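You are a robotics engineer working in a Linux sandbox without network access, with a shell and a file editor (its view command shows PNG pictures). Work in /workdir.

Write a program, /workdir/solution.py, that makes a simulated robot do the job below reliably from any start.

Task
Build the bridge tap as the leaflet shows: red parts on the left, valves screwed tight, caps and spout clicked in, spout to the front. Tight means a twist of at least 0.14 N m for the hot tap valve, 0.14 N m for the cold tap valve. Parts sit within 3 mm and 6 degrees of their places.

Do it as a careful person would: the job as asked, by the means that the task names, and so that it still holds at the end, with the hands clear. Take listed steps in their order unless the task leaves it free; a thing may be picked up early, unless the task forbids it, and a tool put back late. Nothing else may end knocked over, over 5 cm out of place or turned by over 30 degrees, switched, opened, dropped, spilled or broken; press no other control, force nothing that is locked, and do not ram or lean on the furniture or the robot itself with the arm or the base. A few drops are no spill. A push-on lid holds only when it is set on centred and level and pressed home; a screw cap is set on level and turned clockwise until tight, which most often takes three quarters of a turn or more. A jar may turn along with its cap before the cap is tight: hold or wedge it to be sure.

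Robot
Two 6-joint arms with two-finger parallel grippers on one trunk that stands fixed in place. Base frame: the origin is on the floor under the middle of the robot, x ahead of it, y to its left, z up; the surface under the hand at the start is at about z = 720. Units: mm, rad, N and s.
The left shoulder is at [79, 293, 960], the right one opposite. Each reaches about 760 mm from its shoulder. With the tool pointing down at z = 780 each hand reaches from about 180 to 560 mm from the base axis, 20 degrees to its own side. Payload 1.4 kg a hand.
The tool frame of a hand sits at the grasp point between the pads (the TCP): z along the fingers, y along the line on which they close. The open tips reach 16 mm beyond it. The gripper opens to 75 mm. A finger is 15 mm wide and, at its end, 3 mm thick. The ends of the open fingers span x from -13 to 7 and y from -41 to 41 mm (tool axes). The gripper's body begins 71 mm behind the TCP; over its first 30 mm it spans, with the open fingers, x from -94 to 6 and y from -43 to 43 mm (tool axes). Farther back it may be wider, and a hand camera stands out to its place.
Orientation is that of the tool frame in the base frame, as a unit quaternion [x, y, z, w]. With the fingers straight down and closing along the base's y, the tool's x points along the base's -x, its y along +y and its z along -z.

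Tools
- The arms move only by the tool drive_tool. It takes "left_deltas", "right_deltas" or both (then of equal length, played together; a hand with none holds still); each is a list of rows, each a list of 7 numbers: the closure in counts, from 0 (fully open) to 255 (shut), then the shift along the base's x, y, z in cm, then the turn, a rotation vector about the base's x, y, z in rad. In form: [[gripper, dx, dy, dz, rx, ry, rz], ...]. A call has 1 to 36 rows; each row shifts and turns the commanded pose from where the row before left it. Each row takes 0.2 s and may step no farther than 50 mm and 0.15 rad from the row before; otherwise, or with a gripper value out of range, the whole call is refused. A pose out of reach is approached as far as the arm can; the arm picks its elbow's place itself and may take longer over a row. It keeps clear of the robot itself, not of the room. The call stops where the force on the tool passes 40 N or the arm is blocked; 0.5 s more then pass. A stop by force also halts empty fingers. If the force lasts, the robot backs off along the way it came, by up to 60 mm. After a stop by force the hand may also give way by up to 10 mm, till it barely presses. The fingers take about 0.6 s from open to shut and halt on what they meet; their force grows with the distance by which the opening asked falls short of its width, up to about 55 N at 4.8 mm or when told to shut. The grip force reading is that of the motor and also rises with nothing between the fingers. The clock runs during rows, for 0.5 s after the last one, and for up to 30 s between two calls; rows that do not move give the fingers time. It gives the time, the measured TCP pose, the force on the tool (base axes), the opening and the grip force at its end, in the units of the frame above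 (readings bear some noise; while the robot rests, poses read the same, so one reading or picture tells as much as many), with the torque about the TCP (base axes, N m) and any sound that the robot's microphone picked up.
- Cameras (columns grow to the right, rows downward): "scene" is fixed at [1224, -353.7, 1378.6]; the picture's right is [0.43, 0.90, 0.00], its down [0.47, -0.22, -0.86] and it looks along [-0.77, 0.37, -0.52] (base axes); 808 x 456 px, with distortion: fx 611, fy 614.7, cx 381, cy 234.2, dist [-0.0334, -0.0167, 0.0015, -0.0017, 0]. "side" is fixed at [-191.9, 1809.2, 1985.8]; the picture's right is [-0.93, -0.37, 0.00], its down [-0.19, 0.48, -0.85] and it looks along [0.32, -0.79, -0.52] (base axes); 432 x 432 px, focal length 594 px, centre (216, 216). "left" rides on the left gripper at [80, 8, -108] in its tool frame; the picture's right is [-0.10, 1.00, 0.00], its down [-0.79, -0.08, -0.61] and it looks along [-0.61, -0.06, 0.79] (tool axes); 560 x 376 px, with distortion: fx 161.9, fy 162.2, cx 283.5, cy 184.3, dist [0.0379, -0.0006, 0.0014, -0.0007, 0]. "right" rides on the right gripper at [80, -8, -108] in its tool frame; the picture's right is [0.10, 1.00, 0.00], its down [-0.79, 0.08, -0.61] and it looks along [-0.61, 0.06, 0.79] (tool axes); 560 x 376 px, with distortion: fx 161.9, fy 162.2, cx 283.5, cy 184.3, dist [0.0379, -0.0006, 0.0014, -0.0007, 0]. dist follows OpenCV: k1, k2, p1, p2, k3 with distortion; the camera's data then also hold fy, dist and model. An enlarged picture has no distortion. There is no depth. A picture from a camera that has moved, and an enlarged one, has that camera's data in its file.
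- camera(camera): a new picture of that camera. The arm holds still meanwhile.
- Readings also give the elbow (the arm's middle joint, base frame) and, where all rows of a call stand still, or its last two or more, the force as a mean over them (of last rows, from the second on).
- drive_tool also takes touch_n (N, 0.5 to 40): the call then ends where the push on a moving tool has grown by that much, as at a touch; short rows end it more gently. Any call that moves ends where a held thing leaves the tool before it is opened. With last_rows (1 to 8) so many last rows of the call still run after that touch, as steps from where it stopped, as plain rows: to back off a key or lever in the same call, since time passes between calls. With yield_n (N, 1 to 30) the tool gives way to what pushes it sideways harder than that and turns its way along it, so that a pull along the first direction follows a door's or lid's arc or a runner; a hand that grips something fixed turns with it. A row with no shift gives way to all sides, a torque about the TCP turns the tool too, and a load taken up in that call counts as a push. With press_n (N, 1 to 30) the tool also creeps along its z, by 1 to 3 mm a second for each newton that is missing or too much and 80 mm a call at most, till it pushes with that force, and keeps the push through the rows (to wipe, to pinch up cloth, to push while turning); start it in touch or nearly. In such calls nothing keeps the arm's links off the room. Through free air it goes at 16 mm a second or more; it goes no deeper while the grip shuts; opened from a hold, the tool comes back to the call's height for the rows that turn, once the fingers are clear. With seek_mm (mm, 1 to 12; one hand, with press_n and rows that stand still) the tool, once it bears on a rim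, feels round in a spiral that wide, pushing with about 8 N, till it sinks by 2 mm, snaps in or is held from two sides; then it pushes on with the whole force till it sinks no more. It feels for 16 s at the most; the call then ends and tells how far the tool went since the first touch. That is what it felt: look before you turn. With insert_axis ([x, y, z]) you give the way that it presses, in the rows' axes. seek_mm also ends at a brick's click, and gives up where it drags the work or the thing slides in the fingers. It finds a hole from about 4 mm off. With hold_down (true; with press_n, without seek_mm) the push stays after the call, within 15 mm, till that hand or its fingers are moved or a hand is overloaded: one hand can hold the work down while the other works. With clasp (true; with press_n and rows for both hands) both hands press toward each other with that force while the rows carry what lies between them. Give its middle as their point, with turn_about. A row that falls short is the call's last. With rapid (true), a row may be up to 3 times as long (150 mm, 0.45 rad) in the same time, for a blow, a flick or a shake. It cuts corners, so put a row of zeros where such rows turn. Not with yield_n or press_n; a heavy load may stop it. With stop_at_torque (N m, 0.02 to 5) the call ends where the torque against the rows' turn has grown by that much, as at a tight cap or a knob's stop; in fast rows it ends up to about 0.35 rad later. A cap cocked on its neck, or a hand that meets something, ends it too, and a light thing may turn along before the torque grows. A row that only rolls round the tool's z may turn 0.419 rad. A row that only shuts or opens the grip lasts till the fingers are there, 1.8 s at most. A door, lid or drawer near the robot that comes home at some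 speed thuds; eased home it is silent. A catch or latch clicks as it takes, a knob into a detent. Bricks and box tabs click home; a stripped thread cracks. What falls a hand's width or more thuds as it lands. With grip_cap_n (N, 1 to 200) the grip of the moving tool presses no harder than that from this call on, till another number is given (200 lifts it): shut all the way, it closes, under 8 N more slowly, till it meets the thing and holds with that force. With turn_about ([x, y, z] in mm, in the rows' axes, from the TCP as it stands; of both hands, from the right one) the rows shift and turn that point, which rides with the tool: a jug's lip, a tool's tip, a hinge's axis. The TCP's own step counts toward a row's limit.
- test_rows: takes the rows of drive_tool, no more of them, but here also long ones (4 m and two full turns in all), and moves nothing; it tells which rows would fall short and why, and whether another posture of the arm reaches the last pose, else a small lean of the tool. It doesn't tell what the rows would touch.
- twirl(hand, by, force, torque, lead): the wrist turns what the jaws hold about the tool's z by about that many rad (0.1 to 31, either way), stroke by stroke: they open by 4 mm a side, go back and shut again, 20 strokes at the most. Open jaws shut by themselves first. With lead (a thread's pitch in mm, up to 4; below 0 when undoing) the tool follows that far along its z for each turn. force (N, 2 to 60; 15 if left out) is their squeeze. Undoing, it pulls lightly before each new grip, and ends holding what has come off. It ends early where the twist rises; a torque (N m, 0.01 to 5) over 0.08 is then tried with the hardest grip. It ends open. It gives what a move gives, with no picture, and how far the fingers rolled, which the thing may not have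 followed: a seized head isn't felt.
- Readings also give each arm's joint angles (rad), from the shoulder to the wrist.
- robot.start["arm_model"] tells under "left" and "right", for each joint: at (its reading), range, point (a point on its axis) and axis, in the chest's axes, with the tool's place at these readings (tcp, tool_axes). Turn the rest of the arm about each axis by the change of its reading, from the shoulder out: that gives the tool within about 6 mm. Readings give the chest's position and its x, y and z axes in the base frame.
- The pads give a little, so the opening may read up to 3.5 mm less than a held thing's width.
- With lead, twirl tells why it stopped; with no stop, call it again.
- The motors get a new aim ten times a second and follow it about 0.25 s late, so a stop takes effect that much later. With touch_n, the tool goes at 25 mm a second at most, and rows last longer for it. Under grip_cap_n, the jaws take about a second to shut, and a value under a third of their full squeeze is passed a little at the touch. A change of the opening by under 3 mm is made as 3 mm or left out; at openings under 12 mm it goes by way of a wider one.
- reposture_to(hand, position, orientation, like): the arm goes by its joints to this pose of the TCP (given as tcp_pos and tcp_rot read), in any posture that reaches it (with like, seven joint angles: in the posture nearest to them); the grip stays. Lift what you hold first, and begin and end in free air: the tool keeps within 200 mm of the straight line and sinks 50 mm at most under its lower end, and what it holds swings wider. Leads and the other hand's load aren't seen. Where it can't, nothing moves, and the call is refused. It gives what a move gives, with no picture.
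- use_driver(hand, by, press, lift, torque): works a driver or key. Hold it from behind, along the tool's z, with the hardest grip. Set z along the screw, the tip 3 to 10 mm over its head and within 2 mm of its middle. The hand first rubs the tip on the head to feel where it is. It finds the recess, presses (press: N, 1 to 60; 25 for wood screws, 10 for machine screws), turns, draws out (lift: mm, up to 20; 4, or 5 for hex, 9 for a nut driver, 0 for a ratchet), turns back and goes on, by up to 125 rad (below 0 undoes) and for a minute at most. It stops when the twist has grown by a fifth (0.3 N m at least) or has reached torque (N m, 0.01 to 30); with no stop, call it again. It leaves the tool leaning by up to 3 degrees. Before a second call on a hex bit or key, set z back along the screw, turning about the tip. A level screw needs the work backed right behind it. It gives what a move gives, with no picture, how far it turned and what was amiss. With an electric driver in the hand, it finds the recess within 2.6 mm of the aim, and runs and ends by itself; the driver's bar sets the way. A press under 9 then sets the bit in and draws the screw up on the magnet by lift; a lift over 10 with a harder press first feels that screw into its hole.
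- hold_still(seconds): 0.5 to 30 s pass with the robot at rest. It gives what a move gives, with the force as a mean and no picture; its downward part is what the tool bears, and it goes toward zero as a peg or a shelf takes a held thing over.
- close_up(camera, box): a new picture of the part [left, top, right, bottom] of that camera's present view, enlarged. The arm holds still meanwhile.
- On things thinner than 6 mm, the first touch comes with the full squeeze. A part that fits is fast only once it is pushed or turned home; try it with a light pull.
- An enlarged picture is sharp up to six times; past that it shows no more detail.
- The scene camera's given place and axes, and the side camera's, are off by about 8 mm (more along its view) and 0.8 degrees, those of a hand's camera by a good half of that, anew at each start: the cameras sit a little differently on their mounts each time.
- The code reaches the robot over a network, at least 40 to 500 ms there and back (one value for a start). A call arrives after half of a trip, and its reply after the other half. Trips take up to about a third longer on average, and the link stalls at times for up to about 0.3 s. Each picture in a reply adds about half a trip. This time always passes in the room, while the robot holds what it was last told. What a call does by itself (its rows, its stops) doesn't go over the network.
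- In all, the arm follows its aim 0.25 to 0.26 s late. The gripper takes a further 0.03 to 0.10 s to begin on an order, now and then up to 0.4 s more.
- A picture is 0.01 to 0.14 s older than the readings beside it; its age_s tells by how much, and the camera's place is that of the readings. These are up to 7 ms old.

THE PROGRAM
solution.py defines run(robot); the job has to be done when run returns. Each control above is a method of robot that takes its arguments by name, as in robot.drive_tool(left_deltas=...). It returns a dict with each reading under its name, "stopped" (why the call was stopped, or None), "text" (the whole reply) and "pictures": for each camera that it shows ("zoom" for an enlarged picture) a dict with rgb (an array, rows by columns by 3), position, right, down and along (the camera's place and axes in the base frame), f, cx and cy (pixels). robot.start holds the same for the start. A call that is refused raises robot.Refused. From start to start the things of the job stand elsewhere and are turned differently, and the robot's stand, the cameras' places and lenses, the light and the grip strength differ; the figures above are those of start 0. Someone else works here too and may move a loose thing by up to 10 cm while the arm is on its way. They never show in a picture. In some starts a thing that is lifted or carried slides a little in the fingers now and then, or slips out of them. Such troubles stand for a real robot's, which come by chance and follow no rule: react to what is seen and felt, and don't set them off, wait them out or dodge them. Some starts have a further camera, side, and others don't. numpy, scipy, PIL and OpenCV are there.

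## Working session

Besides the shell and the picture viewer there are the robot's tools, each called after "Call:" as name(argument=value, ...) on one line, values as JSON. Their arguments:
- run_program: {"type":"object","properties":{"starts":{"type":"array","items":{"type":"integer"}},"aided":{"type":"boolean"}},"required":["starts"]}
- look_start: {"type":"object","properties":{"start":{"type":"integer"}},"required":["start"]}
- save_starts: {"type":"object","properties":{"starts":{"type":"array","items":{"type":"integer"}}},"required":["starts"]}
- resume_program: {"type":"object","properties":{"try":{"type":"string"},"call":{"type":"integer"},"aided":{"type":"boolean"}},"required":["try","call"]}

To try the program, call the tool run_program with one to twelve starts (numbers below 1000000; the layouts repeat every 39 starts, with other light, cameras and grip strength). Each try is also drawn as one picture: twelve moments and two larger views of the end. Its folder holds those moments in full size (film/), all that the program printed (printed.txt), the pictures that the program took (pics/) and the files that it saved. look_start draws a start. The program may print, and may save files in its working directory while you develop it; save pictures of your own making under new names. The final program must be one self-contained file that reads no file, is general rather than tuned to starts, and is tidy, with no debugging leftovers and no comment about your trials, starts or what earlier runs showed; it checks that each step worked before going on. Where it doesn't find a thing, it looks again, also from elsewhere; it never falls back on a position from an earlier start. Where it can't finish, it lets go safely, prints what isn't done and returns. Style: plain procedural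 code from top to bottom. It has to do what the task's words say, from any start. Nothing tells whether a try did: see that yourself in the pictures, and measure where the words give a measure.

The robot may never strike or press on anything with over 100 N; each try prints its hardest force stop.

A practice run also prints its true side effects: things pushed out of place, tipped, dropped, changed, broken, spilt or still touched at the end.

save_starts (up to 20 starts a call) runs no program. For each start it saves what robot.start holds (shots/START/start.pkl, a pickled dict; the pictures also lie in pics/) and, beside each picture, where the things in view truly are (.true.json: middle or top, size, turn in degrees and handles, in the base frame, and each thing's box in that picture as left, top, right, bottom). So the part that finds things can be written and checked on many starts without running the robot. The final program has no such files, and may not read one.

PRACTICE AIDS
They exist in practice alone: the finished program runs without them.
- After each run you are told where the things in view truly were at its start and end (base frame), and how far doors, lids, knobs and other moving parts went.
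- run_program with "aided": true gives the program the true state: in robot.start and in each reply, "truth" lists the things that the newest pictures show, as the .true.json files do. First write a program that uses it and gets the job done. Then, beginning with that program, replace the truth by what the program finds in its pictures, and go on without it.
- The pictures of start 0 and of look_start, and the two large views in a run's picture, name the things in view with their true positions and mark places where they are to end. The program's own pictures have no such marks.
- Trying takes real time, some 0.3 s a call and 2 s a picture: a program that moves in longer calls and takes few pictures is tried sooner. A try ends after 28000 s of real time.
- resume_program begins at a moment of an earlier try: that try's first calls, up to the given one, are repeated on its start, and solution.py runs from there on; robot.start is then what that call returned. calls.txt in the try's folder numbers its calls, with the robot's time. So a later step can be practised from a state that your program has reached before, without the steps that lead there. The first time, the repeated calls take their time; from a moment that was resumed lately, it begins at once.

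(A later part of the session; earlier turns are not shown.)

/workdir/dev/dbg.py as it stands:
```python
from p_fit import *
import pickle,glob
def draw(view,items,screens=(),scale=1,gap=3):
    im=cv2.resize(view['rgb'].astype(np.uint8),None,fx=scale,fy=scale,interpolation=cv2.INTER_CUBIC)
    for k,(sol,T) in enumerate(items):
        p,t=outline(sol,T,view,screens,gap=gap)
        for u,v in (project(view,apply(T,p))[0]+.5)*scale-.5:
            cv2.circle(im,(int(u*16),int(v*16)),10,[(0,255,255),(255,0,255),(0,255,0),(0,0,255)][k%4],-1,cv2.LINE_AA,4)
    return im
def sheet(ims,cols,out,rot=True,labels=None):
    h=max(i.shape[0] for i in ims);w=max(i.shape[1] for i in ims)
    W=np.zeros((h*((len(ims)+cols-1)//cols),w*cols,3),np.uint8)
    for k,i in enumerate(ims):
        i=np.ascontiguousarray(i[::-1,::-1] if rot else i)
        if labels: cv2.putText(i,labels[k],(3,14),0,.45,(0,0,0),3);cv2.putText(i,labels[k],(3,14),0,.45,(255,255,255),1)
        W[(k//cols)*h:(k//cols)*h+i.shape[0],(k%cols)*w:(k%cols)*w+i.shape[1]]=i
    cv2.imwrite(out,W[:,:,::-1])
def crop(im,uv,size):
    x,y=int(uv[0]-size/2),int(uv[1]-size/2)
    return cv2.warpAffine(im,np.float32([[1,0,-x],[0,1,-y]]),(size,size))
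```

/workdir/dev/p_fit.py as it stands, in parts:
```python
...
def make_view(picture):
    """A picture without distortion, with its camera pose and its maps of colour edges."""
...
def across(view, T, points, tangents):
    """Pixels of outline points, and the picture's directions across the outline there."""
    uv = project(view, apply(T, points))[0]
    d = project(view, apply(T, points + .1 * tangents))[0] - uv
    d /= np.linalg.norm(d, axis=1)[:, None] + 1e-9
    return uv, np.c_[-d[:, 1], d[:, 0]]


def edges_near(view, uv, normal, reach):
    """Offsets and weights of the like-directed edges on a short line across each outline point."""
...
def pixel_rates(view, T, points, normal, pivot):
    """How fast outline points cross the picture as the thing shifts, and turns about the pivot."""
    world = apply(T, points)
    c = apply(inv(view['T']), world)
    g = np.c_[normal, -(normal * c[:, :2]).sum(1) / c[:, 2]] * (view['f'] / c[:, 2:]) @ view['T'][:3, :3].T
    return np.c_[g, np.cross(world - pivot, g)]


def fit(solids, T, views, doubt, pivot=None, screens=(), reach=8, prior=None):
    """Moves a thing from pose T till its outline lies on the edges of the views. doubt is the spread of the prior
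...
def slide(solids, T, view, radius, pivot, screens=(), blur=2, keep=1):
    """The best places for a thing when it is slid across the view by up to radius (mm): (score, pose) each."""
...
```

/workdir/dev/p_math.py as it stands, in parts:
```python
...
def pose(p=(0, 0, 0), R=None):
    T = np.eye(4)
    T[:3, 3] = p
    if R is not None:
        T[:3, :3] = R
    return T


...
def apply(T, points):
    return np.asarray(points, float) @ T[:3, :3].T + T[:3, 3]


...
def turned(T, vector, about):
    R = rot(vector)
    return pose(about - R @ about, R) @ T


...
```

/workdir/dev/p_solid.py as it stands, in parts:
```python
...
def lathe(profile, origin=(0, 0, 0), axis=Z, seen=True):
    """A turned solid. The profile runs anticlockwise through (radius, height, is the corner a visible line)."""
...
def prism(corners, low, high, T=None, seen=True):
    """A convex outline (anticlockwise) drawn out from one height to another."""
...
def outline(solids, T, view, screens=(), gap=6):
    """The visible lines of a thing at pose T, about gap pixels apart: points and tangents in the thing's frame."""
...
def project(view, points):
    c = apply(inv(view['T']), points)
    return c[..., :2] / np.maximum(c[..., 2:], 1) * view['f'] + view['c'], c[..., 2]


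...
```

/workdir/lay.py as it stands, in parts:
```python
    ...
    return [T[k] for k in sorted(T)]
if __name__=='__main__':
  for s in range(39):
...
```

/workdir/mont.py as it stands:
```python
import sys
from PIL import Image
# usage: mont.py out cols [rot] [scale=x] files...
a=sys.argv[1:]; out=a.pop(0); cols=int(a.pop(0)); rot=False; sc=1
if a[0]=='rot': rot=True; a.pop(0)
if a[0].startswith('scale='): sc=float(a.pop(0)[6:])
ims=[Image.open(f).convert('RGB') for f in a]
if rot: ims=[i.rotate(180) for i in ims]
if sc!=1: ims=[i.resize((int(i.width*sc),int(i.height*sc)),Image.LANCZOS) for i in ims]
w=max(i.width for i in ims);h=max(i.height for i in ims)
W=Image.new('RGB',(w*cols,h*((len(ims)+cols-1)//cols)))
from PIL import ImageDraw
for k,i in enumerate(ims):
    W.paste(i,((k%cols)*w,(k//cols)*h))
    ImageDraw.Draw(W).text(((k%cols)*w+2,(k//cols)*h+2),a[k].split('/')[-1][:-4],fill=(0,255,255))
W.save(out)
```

View /workdir/pics/a.png

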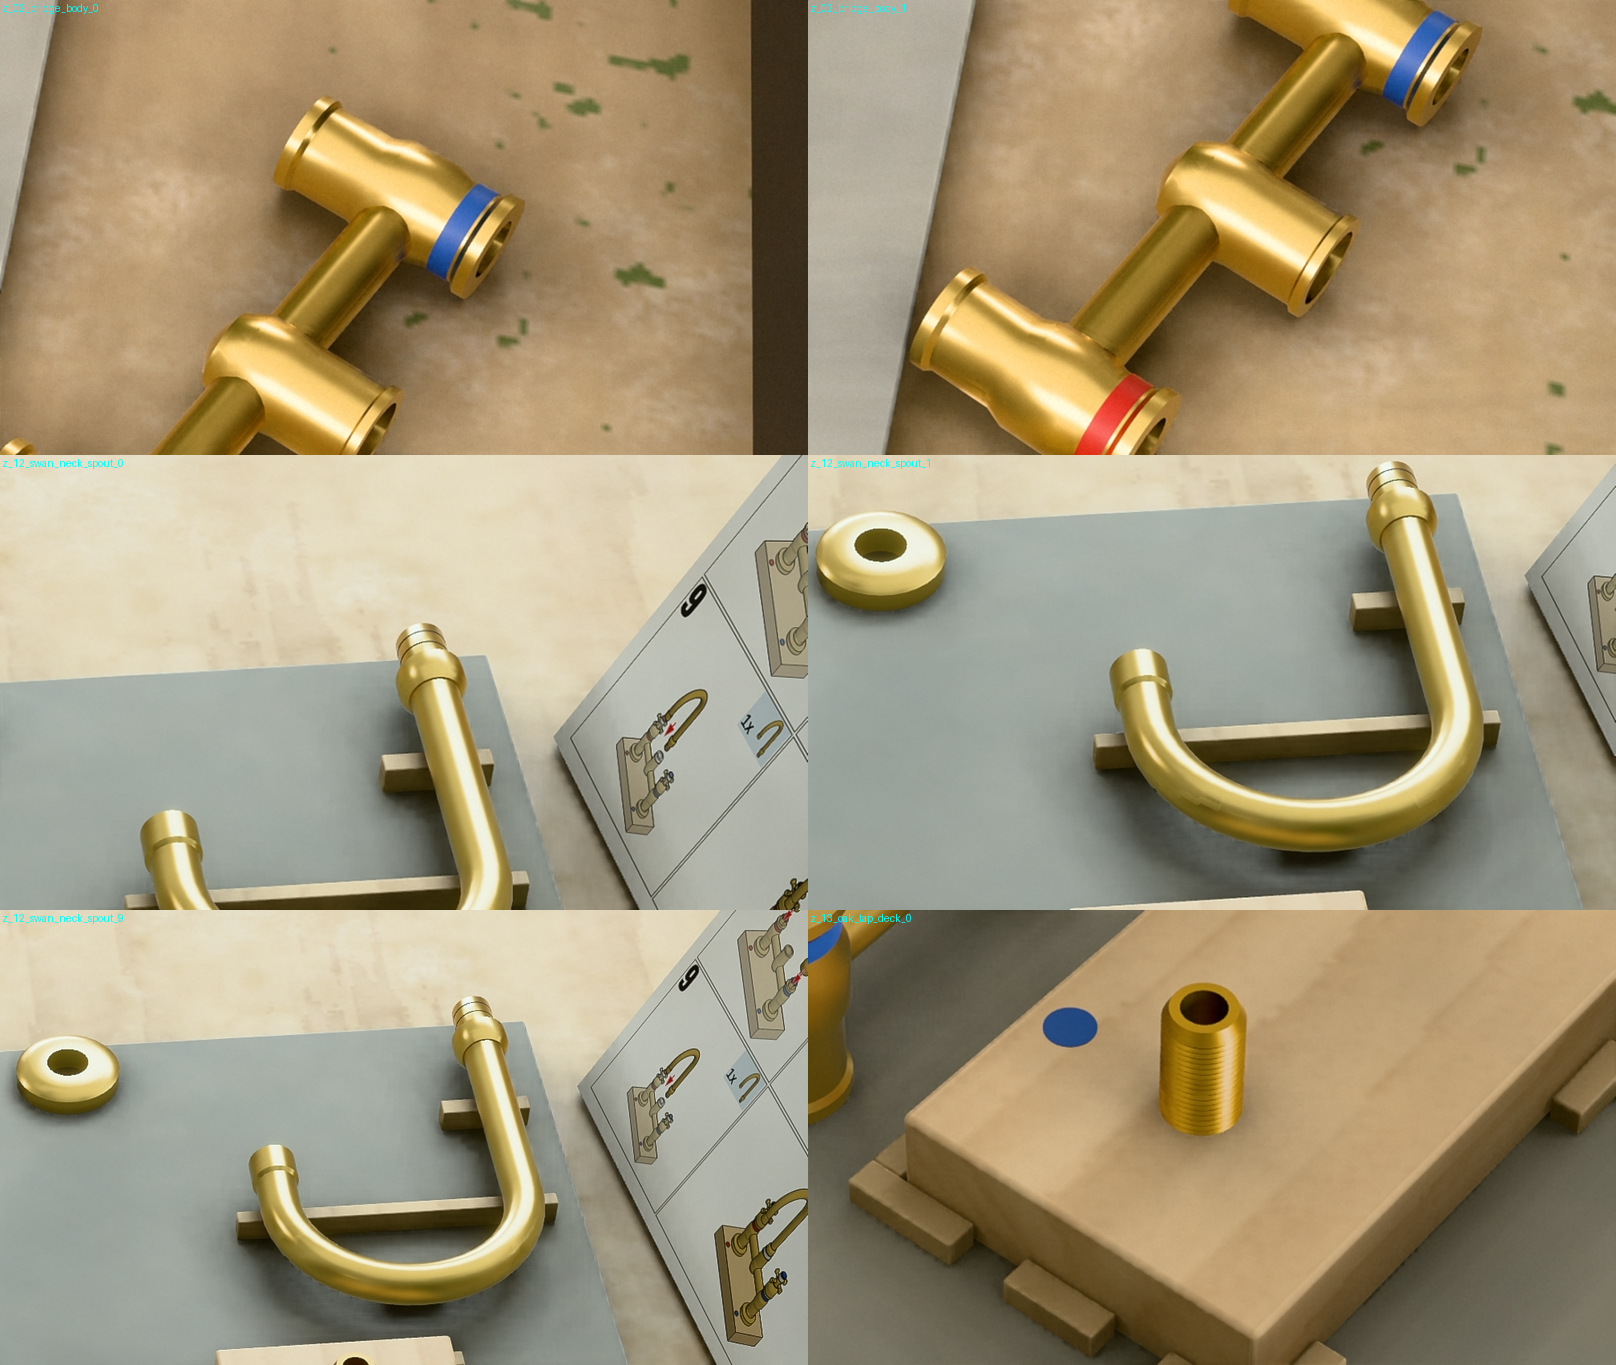

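```bash
cd /workdir; cat > dev/dims.py <<'E'
from dbg import *
import sys,json,os
from scipy.spatial import cKDTree
from scipy.optimize import least_squares
def cyl(r,z0,z1,e=1): return [(0,z0,0),(r,z0,e),(r,z1,e),(0,z1,0)]
def flange(p): return [lathe([(p['h'],0,1),(27,0,1),(27,p['z1'],1),(p['r2'],p['z2'],0),(p['r3'],12,0),(p['h'],12,1),(p['h'],0,1)])]
def shroud(p): return [lathe([(p['b'],0,1),(18.5,0,1),(18.5,p['z1'],0),(p['r2'],p['z2'],0),(p['r3'],24,1),(p['h'],24,1),(p['h'],p['z4'],1),(p['b'],p['z4'],1),(p['b'],0,1)])]
def bush(p): return [lathe([(p['h'],0,1),(p['c'],0,1),(p['s'],p['z1'],0),(p['s'],p['z2'],1),(16,p['z2'],1),(16,35,1),(p['h'],35,1),(p['h'],0,1)])]
def cap(p): return [lathe([(0,0,0),(11,0,1),(11,p['z1'],1),(p['r1'],p['z1'],1),(p['r2'],p['z2'],0),(0,13,0)])]
def handle(p):
    o=[lathe([(p['h'],0,1),(p['r'],0,1),(p['r'],p['z1'],1),(p['r1'],16,1),(p['h'],16,1),(p['h'],0,1)])]
    k,c=p['k'],p['c']
    for d in (X,Y,-X,-Y):
        o.append(lathe([(p['a'],p['r'],0),(p['a2'],p['l'],0)]+[(k*np.cos(t),c+k*np.sin(t),0) for t in(-.5,0,.5,1,1.57)],(0,0,p['z']),d))
    return o
def valve(p):
    return [prism([(13.856*np.cos(t),13.856*np.sin(t)) for t in np.arange(6)*np.pi/3],0,p['z1']),
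      lathe([(p['r1'],p['z1'],0),(p['r1'],p['z2'],1),(p['r2'],p['z2'],1),(p['r2'],p['z3'],1),(p['s'],p['z3'],1),(p['s'],p['z4'],0),(p['s2'],48,1),(0,48,0)])]
def body(p):
    o=[lathe(cyl(p['t'],-75,75,0),(0,0,p['tz']),Y)]
    for y in(-90,90):
        o.append(lathe([(p['hb'],20,0),(p['hb'],0,1),(p['f'],0,1),(p['f'],p['fz'],1),(p['r0'],p['z0'],0),(p['r0'],p['z1'],0),(p['r2'],p['z2'],0),(p['r2'],p['z3'],0),(p['r4'],p['z4'],0),(p['r4'],p['b0'],1),(p['r4'],p['b1'],1),(p['r4'],p['z5'],0),(18,p['z6'],1),(18,78,1),(p['h'],78,1),(p['h'],56,0),(0,56,0)],(0,y,0)))
    o.append(lathe([(0,p['c0'],0),(p['cr0'],p['c0'],0),(p['cr'],p['c1'],0),(p['cr'],p['c2'],0),(p['cl'],p['c3'],1),(p['cl'],p['c4'],1),(p['ch'],p['c4'],1),(p['ch'],50,0),(0,50,0)]))
    return o
def spout(p):
    o=[lathe([(0,0,0),(p['s0'],0,1),(p['s'],p['z0'],0),(p['s'],p['z1'],1),(14,p['z1'],1),(14,p['z2'],0),(p['c'],p['z3'],0),(p['c'],p['z4'],1),(p['t'],p['z4'],1),(p['t'],p['zb'],0)])]
    B=p['B'];pts=[np.array([-B+B*np.cos(t),0,p['zb']+B*np.sin(t)]) for t in np.linspace(0,np.pi,15)]
    for a,b in zip(pts,pts[1:]): o.append(lathe([(p['t'],0,0),(p['t'],np.linalg.norm(b-a),0)],a,b-a))
    o.append(lathe([(0,p['o0'],0),(p['o'],p['o0'],1),(p['o'],p['o1'],1),(p['t'],p['o2'],0),(p['t'],p['zb'],0)],(-2*B,0,0)))
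    return o
def deck(p):
    o=[box(-55+p['e'],55-p['e'],-140+p['e'],140-p['e'],p['zb'],0)]
    for y in(-90,90):
        o.append(lathe([(p['r'],0,1),(p['r'],p['z1'],0),(p['r1'],p['H'],1),(p['h'],p['H'],1),(p['h'],10,0),(0,10,0)],(p['x'],y,0)))
        o.append(lathe([(p['dr'],-1,0),(p['dr'],0.05,1),(0,.05,0)],(p['dx'],np.sign(y)*p['dy'],0)))
    return o
P0=dict(flange=dict(h=10.7,z1=7,r2=22,z2=10,r3=16),shroud=dict(b=14.3,z1=12,r2=16,z2=19,r3=11.5,h=8,z4=15),bush=dict(h=10,c=10.5,s=12,z1=2,z2=27),
 cap=dict(z1=11,r1=8.5,r2=5.5,z2=12.3),handle=dict(h=4.4,r=11,z1=14,r1=9.5,k=5.5,c=25,a=3.6,a2=3.6,l=19,z=8),
 valve=dict(z1=12,r1=11,z2=14,r2=7.5,z3=20,s=4,z4=46,s2=3),
 body=dict(t=10,tz=44,hb=10.7,f=18,fz=4,r0=15,z0=7,z1=27,r2=17.5,z2=36,z3=52,r4=16,z4=60,b0=62,b1=69,z5=71,z6=74,h=10,c0=27,cr0=9,cr=16,c1=35,c2=72,cl=17.5,c3=74,c4=78,ch=12.5),
 spout=dict(s0=8,s=9.5,z0=2,z1=18,z2=27,c=11.5,z3=33,z4=35,t=10,zb=144,B=60,o0=109,o=12,o1=124,o2=126),
 deck=dict(e=.3,zb=-30,r=10,z1=30,r1=7.5,H=34,h=5.5,x=5,dr=7,dx=-38,dy=90))
KEY=dict(flange='flange',shroud='shroud',bush='bush',cap='cap',handle='handle',valve='tap_valve',body='body',spout='swan',deck='oak')
def start_pose(kind,t):
    c=np.array(t['centre']);yaw=np.radians(t['yaw'])
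    if kind=='spout': return pose(c+[59,107,0],rot([np.pi/2,0,0]))
    if kind=='deck': return pose(c-[0,0,2])
    if kind=='valve': return pose(c-[0,0,14],rot([0,0,yaw]))
    h=t['size'][2]/2
    if t['tilt']==0: return pose(c-[0,0,h],rot([0,0,yaw+(np.pi/2 if kind=='body' else 0)]))
    if t['tilt']==180: return pose(c+[0,0,h],rot([np.pi,0,0]))
    if t['tilt'] in(90,83):
        d=np.array([np.cos(yaw),np.sin(yaw),0])
        R=np.c_[np.cross(-d,np.cross(d,Z)),-d,np.cross(d,Z)]
        if kind=='bush': R=rot([0,0,np.radians(53)])@rot([0,np.radians(83),0])
        return pose(c-R[:,2]*h,R)
def load(kind):
    out=[]
    for f in sorted(glob.glob('../runs/00[89]_*/z_[0-9]*%s*.pkl'%KEY[kind])):
        z,truth,arms=pickle.load(open(f,'rb'))
        v=make_view(z);v['file']=f
        name=' '.join(os.path.basename(f)[:-4].split('_')[2:-1])
        ts=[t for t in truth if t['name']==name]
        if not ts: continue
        t=min(ts,key=lambda t:np.linalg.norm(project(v,t['centre'])[0]-np.array(v['rgb'].shape[1::-1])/2))
        T=start_pose(kind,t)
        if T is not None: out.append([v,T,np.array(t['centre'])])
    return out
if __name__=='__main__':
  PP=json.load(open('dims.json')) if os.path.exists('dims.json') else {}
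  for kind in sys.argv[1:]:
    build=globals()[kind];p=dict(P0[kind]);p.update(PP.get(kind,{}));data=load(kind);M=build(p)
    rnd=kind in('flange','shroud','bush','cap')
    good=[]
    for v,T,c in data:
        piv=apply(inv(T),c);best=None
        for tw in ([0] if kind not in('body','deck','spout') else [0,.03,-.03]):
          for s,T1 in slide(M,turned(T,v['T'][:3,2]*tw,c),v,30,piv,blur=3,keep=2):
            r=fit(M,T1,[v],[8,8,8,.04,.04,.04],piv,reach=12)
            if best is None or r[1]>best[1]: best=r
        if best: good.append([v,best[0],piv,best[1],T])
    th=np.median([g[3] for g in good]);good=[g for g in good if g[3]>=th*.8][:24]
    keys=list(p)
    for it,w in enumerate((5,4,3,2,2)):
        rows=[];H=np.zeros((len(keys),)*2);b=np.zeros(len(keys))
        Ms=[build({**p,k:p[k]+.15}) for k in keys]
        for g in good:
            v=g[0];g[1],g[3],_=fit(M,g[1],[v],[8,8,8,.04,.04,.04],g[2],reach=w);T=g[1]
            pts,tan=outline(M,T,v,gap=4);uv,n=across(v,T,pts,tan);off,wt=edges_near(v,uv,n,w+1)
            bel=wt*np.exp(-.5*(off/(w*.5))**2);k=bel.argmax(1);i=np.arange(len(k));o=off[i,k];W=bel[i,k]
            A=pixel_rates(v,T,pts,n,apply(T,g[2]));B=[]
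            for Mk in Ms:
                p2,t2=outline(Mk,T,v,gap=2);d,j=cKDTree(np.c_[p2,np.abs(t2)]).query(np.c_[pts,np.abs(tan)])
                u2,n2=across(v,T,p2[j],t2[j]);dd=((u2-uv)*n2).sum(1)*np.sign((n*n2).sum(1))
                px=v['f']/project(v,apply(T,g[2]))[1]
                B.append(np.where((np.abs(dd)<.25*px)&(np.abs(dd)>.02*px),dd/.15,0))
            B=np.array(B).T
            AA=A.T@(A*W[:,None])+np.diag(1/np.square([8,8,8,.04,.04,.04]));AB=A.T@(B*W[:,None])
            H+=B.T@(B*W[:,None])-AB.T@np.linalg.solve(AA,AB);b+=B.T@(W*o)-AB.T@np.linalg.solve(AA,A.T@(W*o))
        d=np.clip(np.linalg.solve(H+30*np.eye(len(keys)),b),-1.5,1.5)
        p={k:round(float(p[k]+x),2) for k,x in zip(keys,d)};M=build(p)
    print(kind,len(good),'of',len(data),'share %.2f'%np.mean([g[3] for g in good]),p)
    PP[kind]=p;json.dump(PP,open('dims.json','w'))
    pickle.dump([(g[0]['file'],g[1],g[4]) for g in good],open('fits_%s.pkl'%kind,'wb'))
    ims=[]
    for g in sorted(good,key=lambda g:-g[3])[:: max(1,len(good)//4)][:4]:
        v=g[0];im=draw(v,[(M,g[1])],gap=5)
        if kind not in('body','deck','spout'): im=crop(im,project(v,apply(g[1],g[2]))[0],260)
        ims.append(im)
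    sheet(ims,4 if kind not in('body','deck','spout') else 2,'../pics/d_%s.png'%kind,rot=False)
E
cd dev; export OMP_NUM_THREADS=1; time python3 dims.py flange shroud bush cap handle valve; cd ..; python3 mont.py pics/a.png 1 pics/d_{flange,shroud,bush,cap,handle,valve}.png
```

```text
flange 14 of 17 share 0.84 {'h': 10.86, 'z1': 7.85, 'r2': 22.05, 'z2': 10.08, 'r3': 16.0}
shroud 16 of 18 share 0.76 {'b': 14.17, 'z1': 12.4, 'r2': 16.93, 'z2': 16.96, 'r3': 12.23, 'h': 8.42, 'z4': 13.96}
bush 7 of 9 share 0.78 {'h': 10.17, 'c': 11.0, 's': 12.62, 'z1': 1.48, 'z2': 26.0}
cap 16 of 18 share 0.59 {'z1': 10.64, 'r1': 8.71, 'r2': 5.66, 'z2': 11.83}
handle 13 of 14 share 0.63 {'h': 4.58, 'r': 11.32, 'z1': 13.75, 'r1': 9.98, 'k': 5.5, 'c': 25.5, 'a': 3.88, 'a2': 3.2, 'l': 19.89, 'z': 8.16}
valve 16 of 18 share 0.39 {'z1': 12.26, 'r1': 10.5, 'z2': 13.39, 'r2': 7.79, 'z3': 20.41, 's': 4.11, 'z4': 46.19, 's2': 3.09}
real	0m12.324s
user	0m11.864s
sys	0m0.331s
```

View /workdir/pics/a.png

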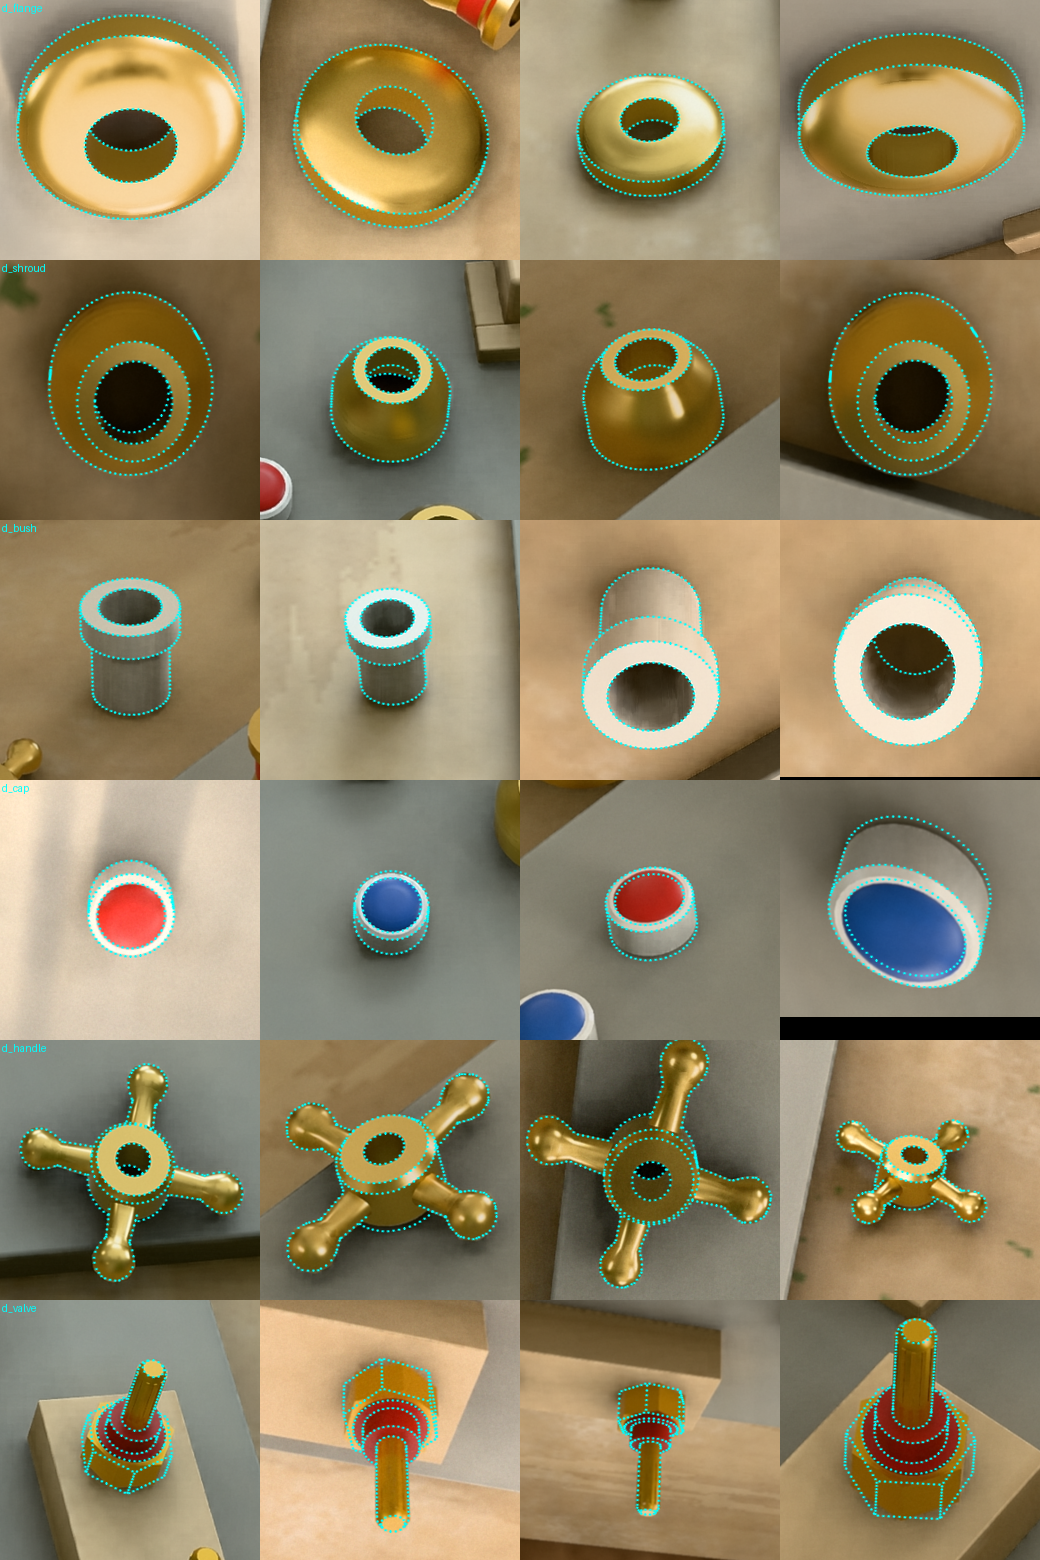

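```bash
cd /workdir/dev; export OMP_NUM_THREADS=1; python3 - <<'E'
s=open('dims.py').read()
s=s.replace("(11,p['z1'],1),(p['r1'],p['z1'],1),(p['r2'],p['z2'],0),(0,13,0)","(11,p['z0'],0),(p['r0'],p['z1'],0),(p['r1'],p['z1'],1),(p['r2'],p['z2'],0),(0,p['H'],0)").replace("cap=dict(z1=11,","cap=dict(H=12.8,z0=9.8,r0=10,z1=11,")
s=s.replace("return pose(c-[0,0,14],rot([0,0,yaw]))","return pose(c-[0,0,14],rot([0,0,yaw+np.pi/2]))").replace("(13.856*np.cos(t),13.856*np.sin(t))","(p['R']*np.cos(t),p['R']*np.sin(t))").replace("valve=dict(","valve=dict(R=13.6,")
open('dims.py','w').write(s)
import json;p=json.load(open('dims.json'));p.pop('cap');json.dump(p,open('dims.json','w'))
E
python3 dims.py cap valve body & python3 -c "
import time;time.sleep(1)"; wait; python3 dims.py spout deck; cd ..;  python3 mont.py pics/a.png 1 pics/d_{cap,valve}.png;  python3 mont.py pics/b.png 1 pics/d_{body,spout}.png
```

```text
cap 17 of 18 share 0.79 {'H': 11.89, 'z0': 9.12, 'r0': 9.13, 'z1': 10.26, 'r1': 8.79, 'r2': 5.44, 'z2': 11.58}
valve 16 of 18 share 0.60 {'R': 13.34, 'z1': 11.97, 'r1': 10.42, 'z2': 12.45, 'r2': 7.7, 'z3': 19.86, 's': 4.08, 'z4': 46.09, 's2': 2.99}
body 12 of 12 share 0.39 {'t': 9.77, 'tz': 44.19, 'hb': 10.48, 'f': 17.26, 'fz': 3.99, 'r0': 15.14, 'z0': 8.4, 'z1': 27.67, 'r2': 17.8, 'z2': 36.26, 'z3': 52.53, 'r4': 16.2, 'z4': 60.0, 'b0': 63.25, 'b1': 69.41, 'z5': 69.6, 'z6': 73.79, 'h': 10.09, 'c0': 28.14, 'cr0': 10.77, 'cr': 15.85, 'c1': 34.48, 'c2': 71.8, 'cl': 16.66, 'c3': 74.27, 'c4': 78.16, 'ch': 12.4}
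spout 17 of 18 share 0.66 {'s0': 8.09, 's': 9.8, 'z0': 2.57, 'z1': 19.6, 'z2': 26.35, 'c': 11.11, 'z3': 34.07, 'z4': 34.1, 't': 9.71, 'zb': 141.52, 'B': 60.06, 'o0': 108.47, 'o': 11.24, 'o1': 123.75, 'o2': 125.83}
deck 5 of 6 share 0.59 {'e': 1.44, 'zb': -28.62, 'r': 10.02, 'z1': 29.99, 'r1': 6.83, 'H': 33.77, 'h': 6.25, 'x': 2.33, 'dr': 6.65, 'dx': -40.05, 'dy': 89.85}
```

View /workdir/pics/a.png

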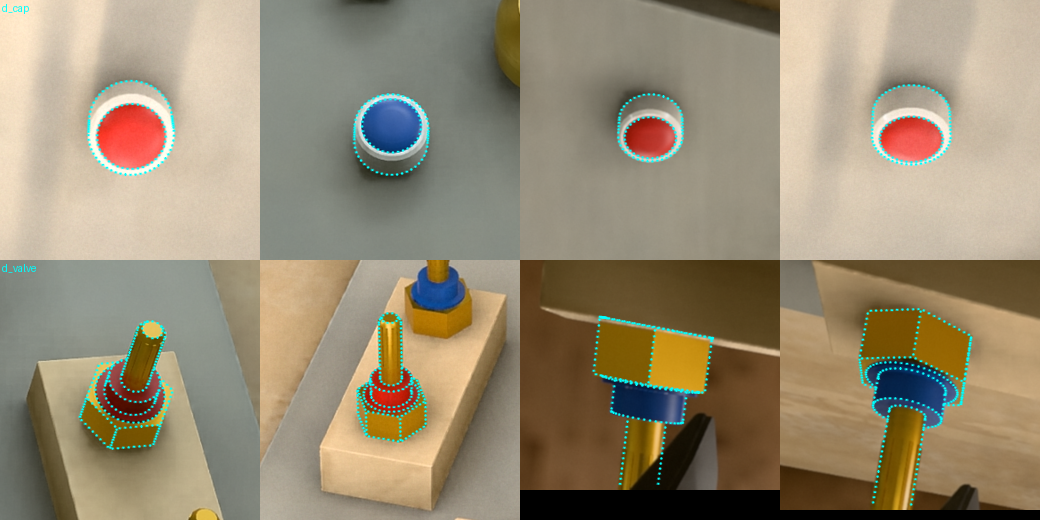

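View /workdir/pics/b.png

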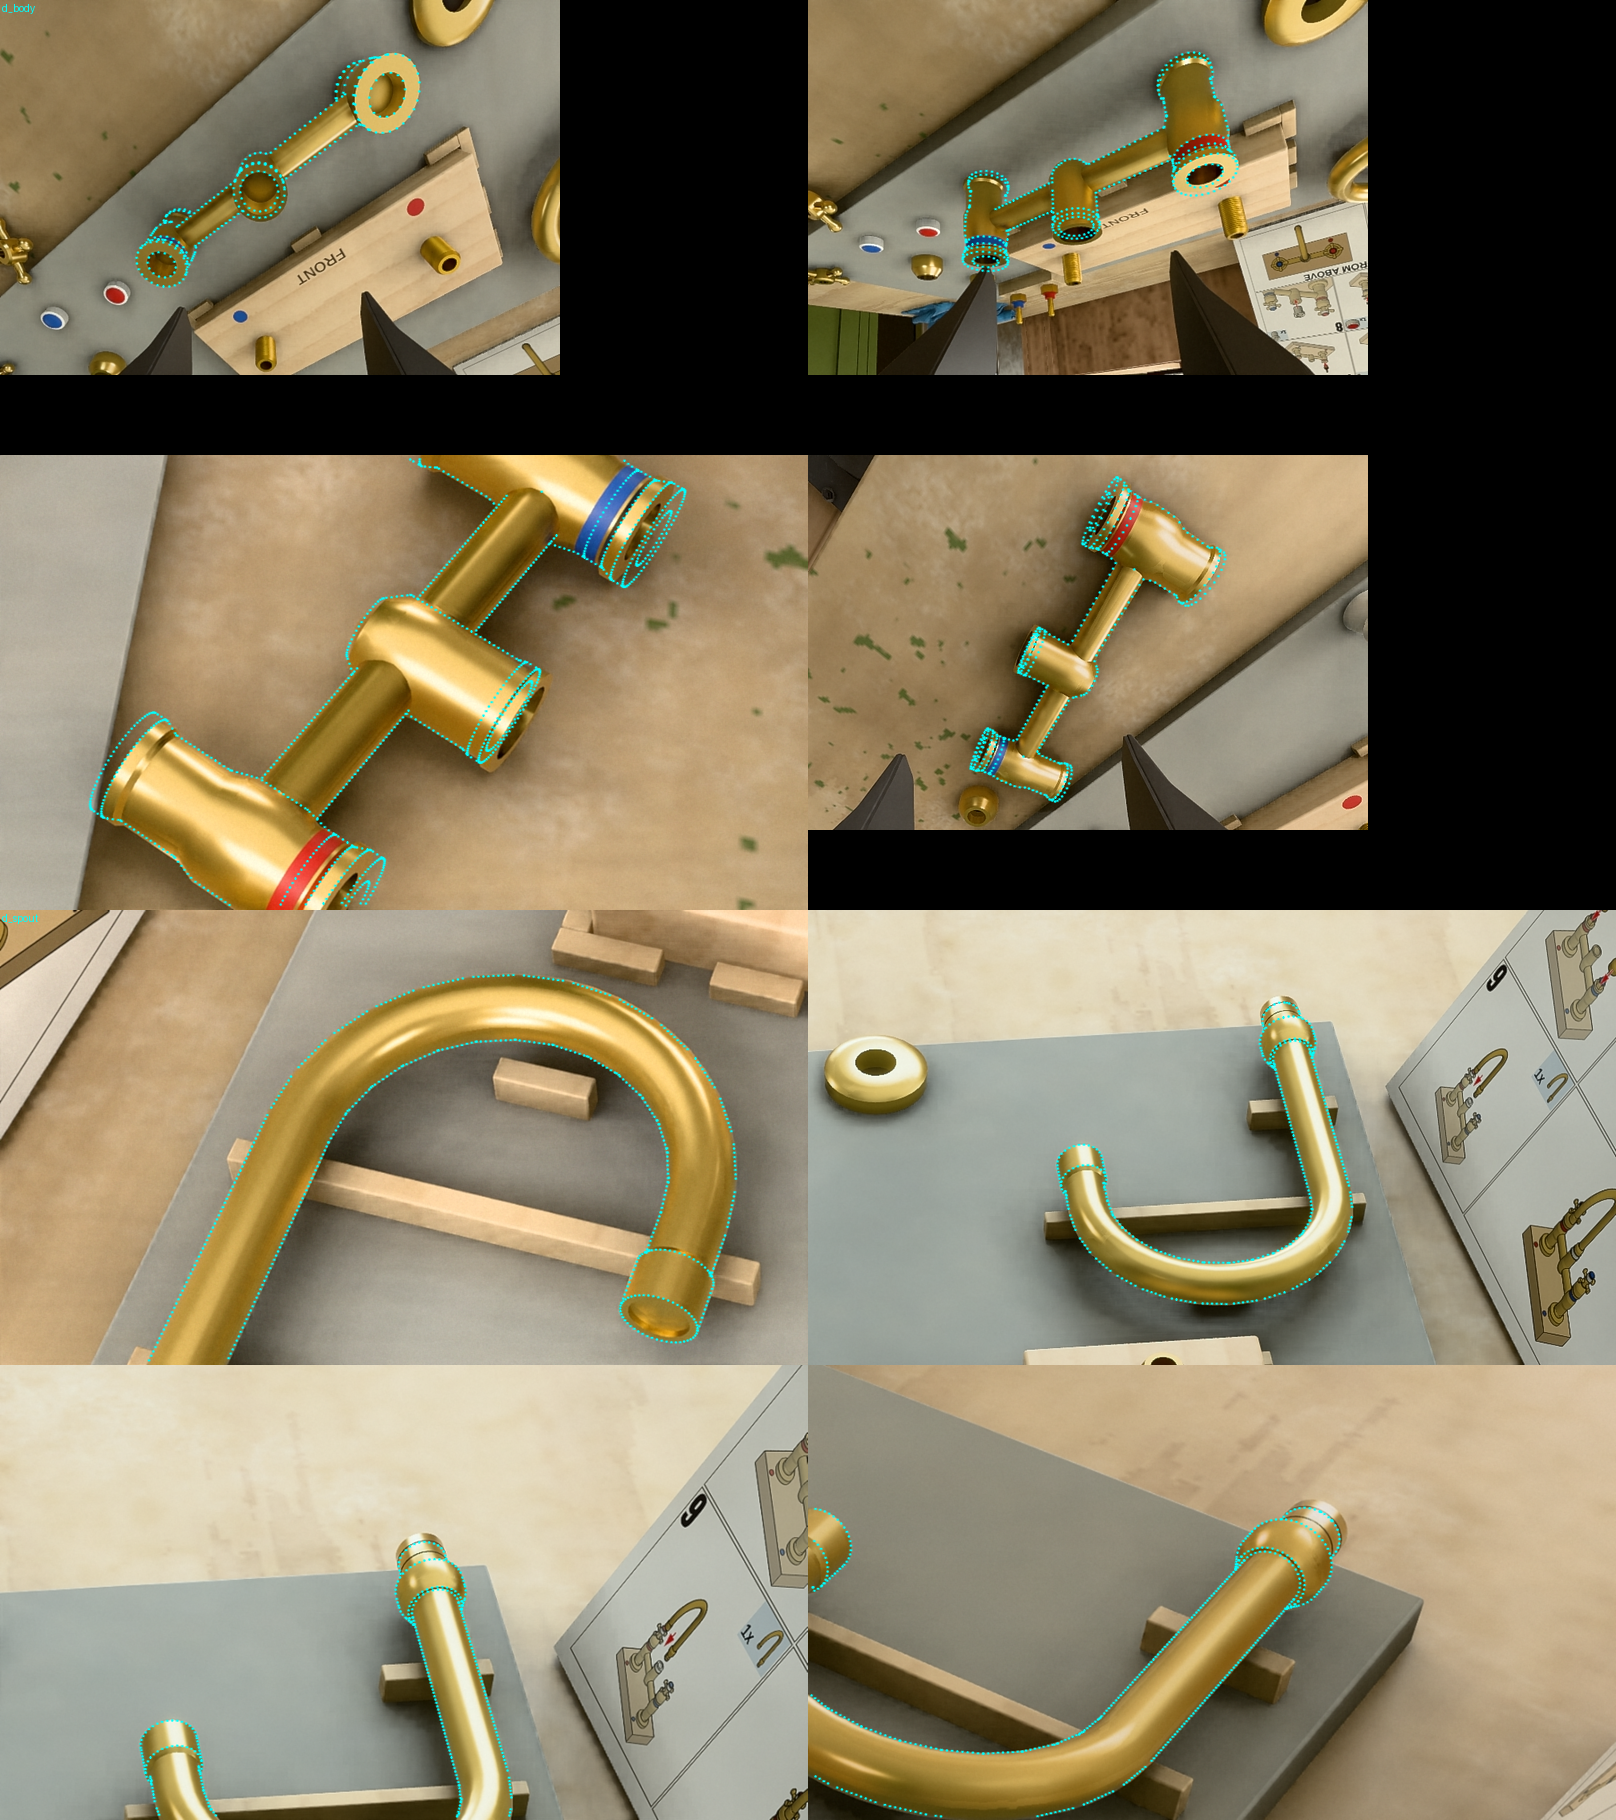

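```bash
cd /workdir/dev; export OMP_NUM_THREADS=1; python3 - <<'E'
s=open('dims.py').read()
s=s.replace("(18,78,1),(p['h'],78,1),(p['h'],56,0),(0,56,0)","(18,p['H'],1),(p['h'],p['H'],1),(p['h'],50,0),(0,50,0)").replace("body=dict(","body=dict(H=70,").replace("(p['cl'],p['c4'],1),(p['ch'],p['c4'],1)","(p['cl'],78,1),(p['ch'],78,1)")
open('dims.py','w').write(s)
import json;p=json.load(open('dims.json'))
p['body'].update(tz=40.5,fz=3.5,z0=6,z1=24,z2=32,z3=48,z4=55,b0=56.5,b1=63.5,z5=64.5,z6=66.5,c0=25,c1=31,c2=73,c3=75,cl=17,ch=13,f=17.5)
for k in('z1','z2','z3','z4','zb','o0','o1','o2'): p['spout'][k]+=3.5
p['deck'].update(x=0.5,e=.7,dx=-41)
json.dump(p,open('dims.json','w'))
E
python3 dims.py body spout deck body deck; cd ..;  python3 mont.py pics/b.png 1 scale=0.9 pics/d_{body,deck}.png
```

```text
body 12 of 12 share 0.63 {'H': 70.04, 't': 9.64, 'tz': 40.22, 'hb': 10.65, 'f': 16.7, 'fz': 4.0, 'r0': 14.95, 'z0': 6.68, 'z1': 25.25, 'r2': 17.48, 'z2': 32.03, 'z3': 48.25, 'r4': 16.05, 'z4': 54.98, 'b0': 56.0, 'b1': 62.94, 'z5': 63.18, 'z6': 65.68, 'h': 10.2, 'c0': 25.9, 'cr0': 12.41, 'cr': 15.74, 'c1': 31.96, 'c2': 73.28, 'cl': 17.44, 'c3': 75.03, 'c4': 78.33, 'ch': 12.61}
spout 16 of 18 share 0.69 {'s0': 9.29, 's': 9.83, 'z0': 2.89, 'z1': 23.53, 'z2': 29.71, 'c': 11.04, 'z3': 37.85, 'z4': 37.66, 't': 9.71, 'zb': 143.49, 'B': 60.09, 'o0': 110.88, 'o': 11.25, 'o1': 126.09, 'o2': 128.42}
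deck 4 of 6 share 0.68 {'e': 0.84, 'zb': -28.35, 'r': 9.87, 'z1': 30.04, 'r1': 6.07, 'H': 33.91, 'h': 5.38, 'x': 0.95, 'dr': 6.38, 'dx': -41.04, 'dy': 89.8}
body 12 of 12 share 0.63 {'H': 70.05, 't': 9.64, 'tz': 40.23, 'hb': 10.87, 'f': 16.7, 'fz': 4.02, 'r0': 14.97, 'z0': 7.33, 'z1': 25.4, 'r2': 17.47, 'z2': 32.0, 'z3': 48.44, 'r4': 16.03, 'z4': 54.98, 'b0': 56.0, 'b1': 62.95, 'z5': 63.02, 'z6': 65.69, 'h': 10.21, 'c0': 25.95, 'cr0': 12.47, 'cr': 15.75, 'c1': 32.15, 'c2': 73.74, 'cl': 17.44, 'c3': 75.04, 'c4': 78.55, 'ch': 12.61}
deck 4 of 6 share 0.69 {'e': 0.96, 'zb': -28.26, 'r': 9.86, 'z1': 30.54, 'r1': 5.68, 'H': 33.84, 'h': 5.34, 'x': 1.11, 'dr': 6.33, 'dx': -40.83, 'dy': 89.8}/workdir/dev/p_solid.py:10: RuntimeWarning: invalid value encountered in divide
  along = d / length[:, None]
```

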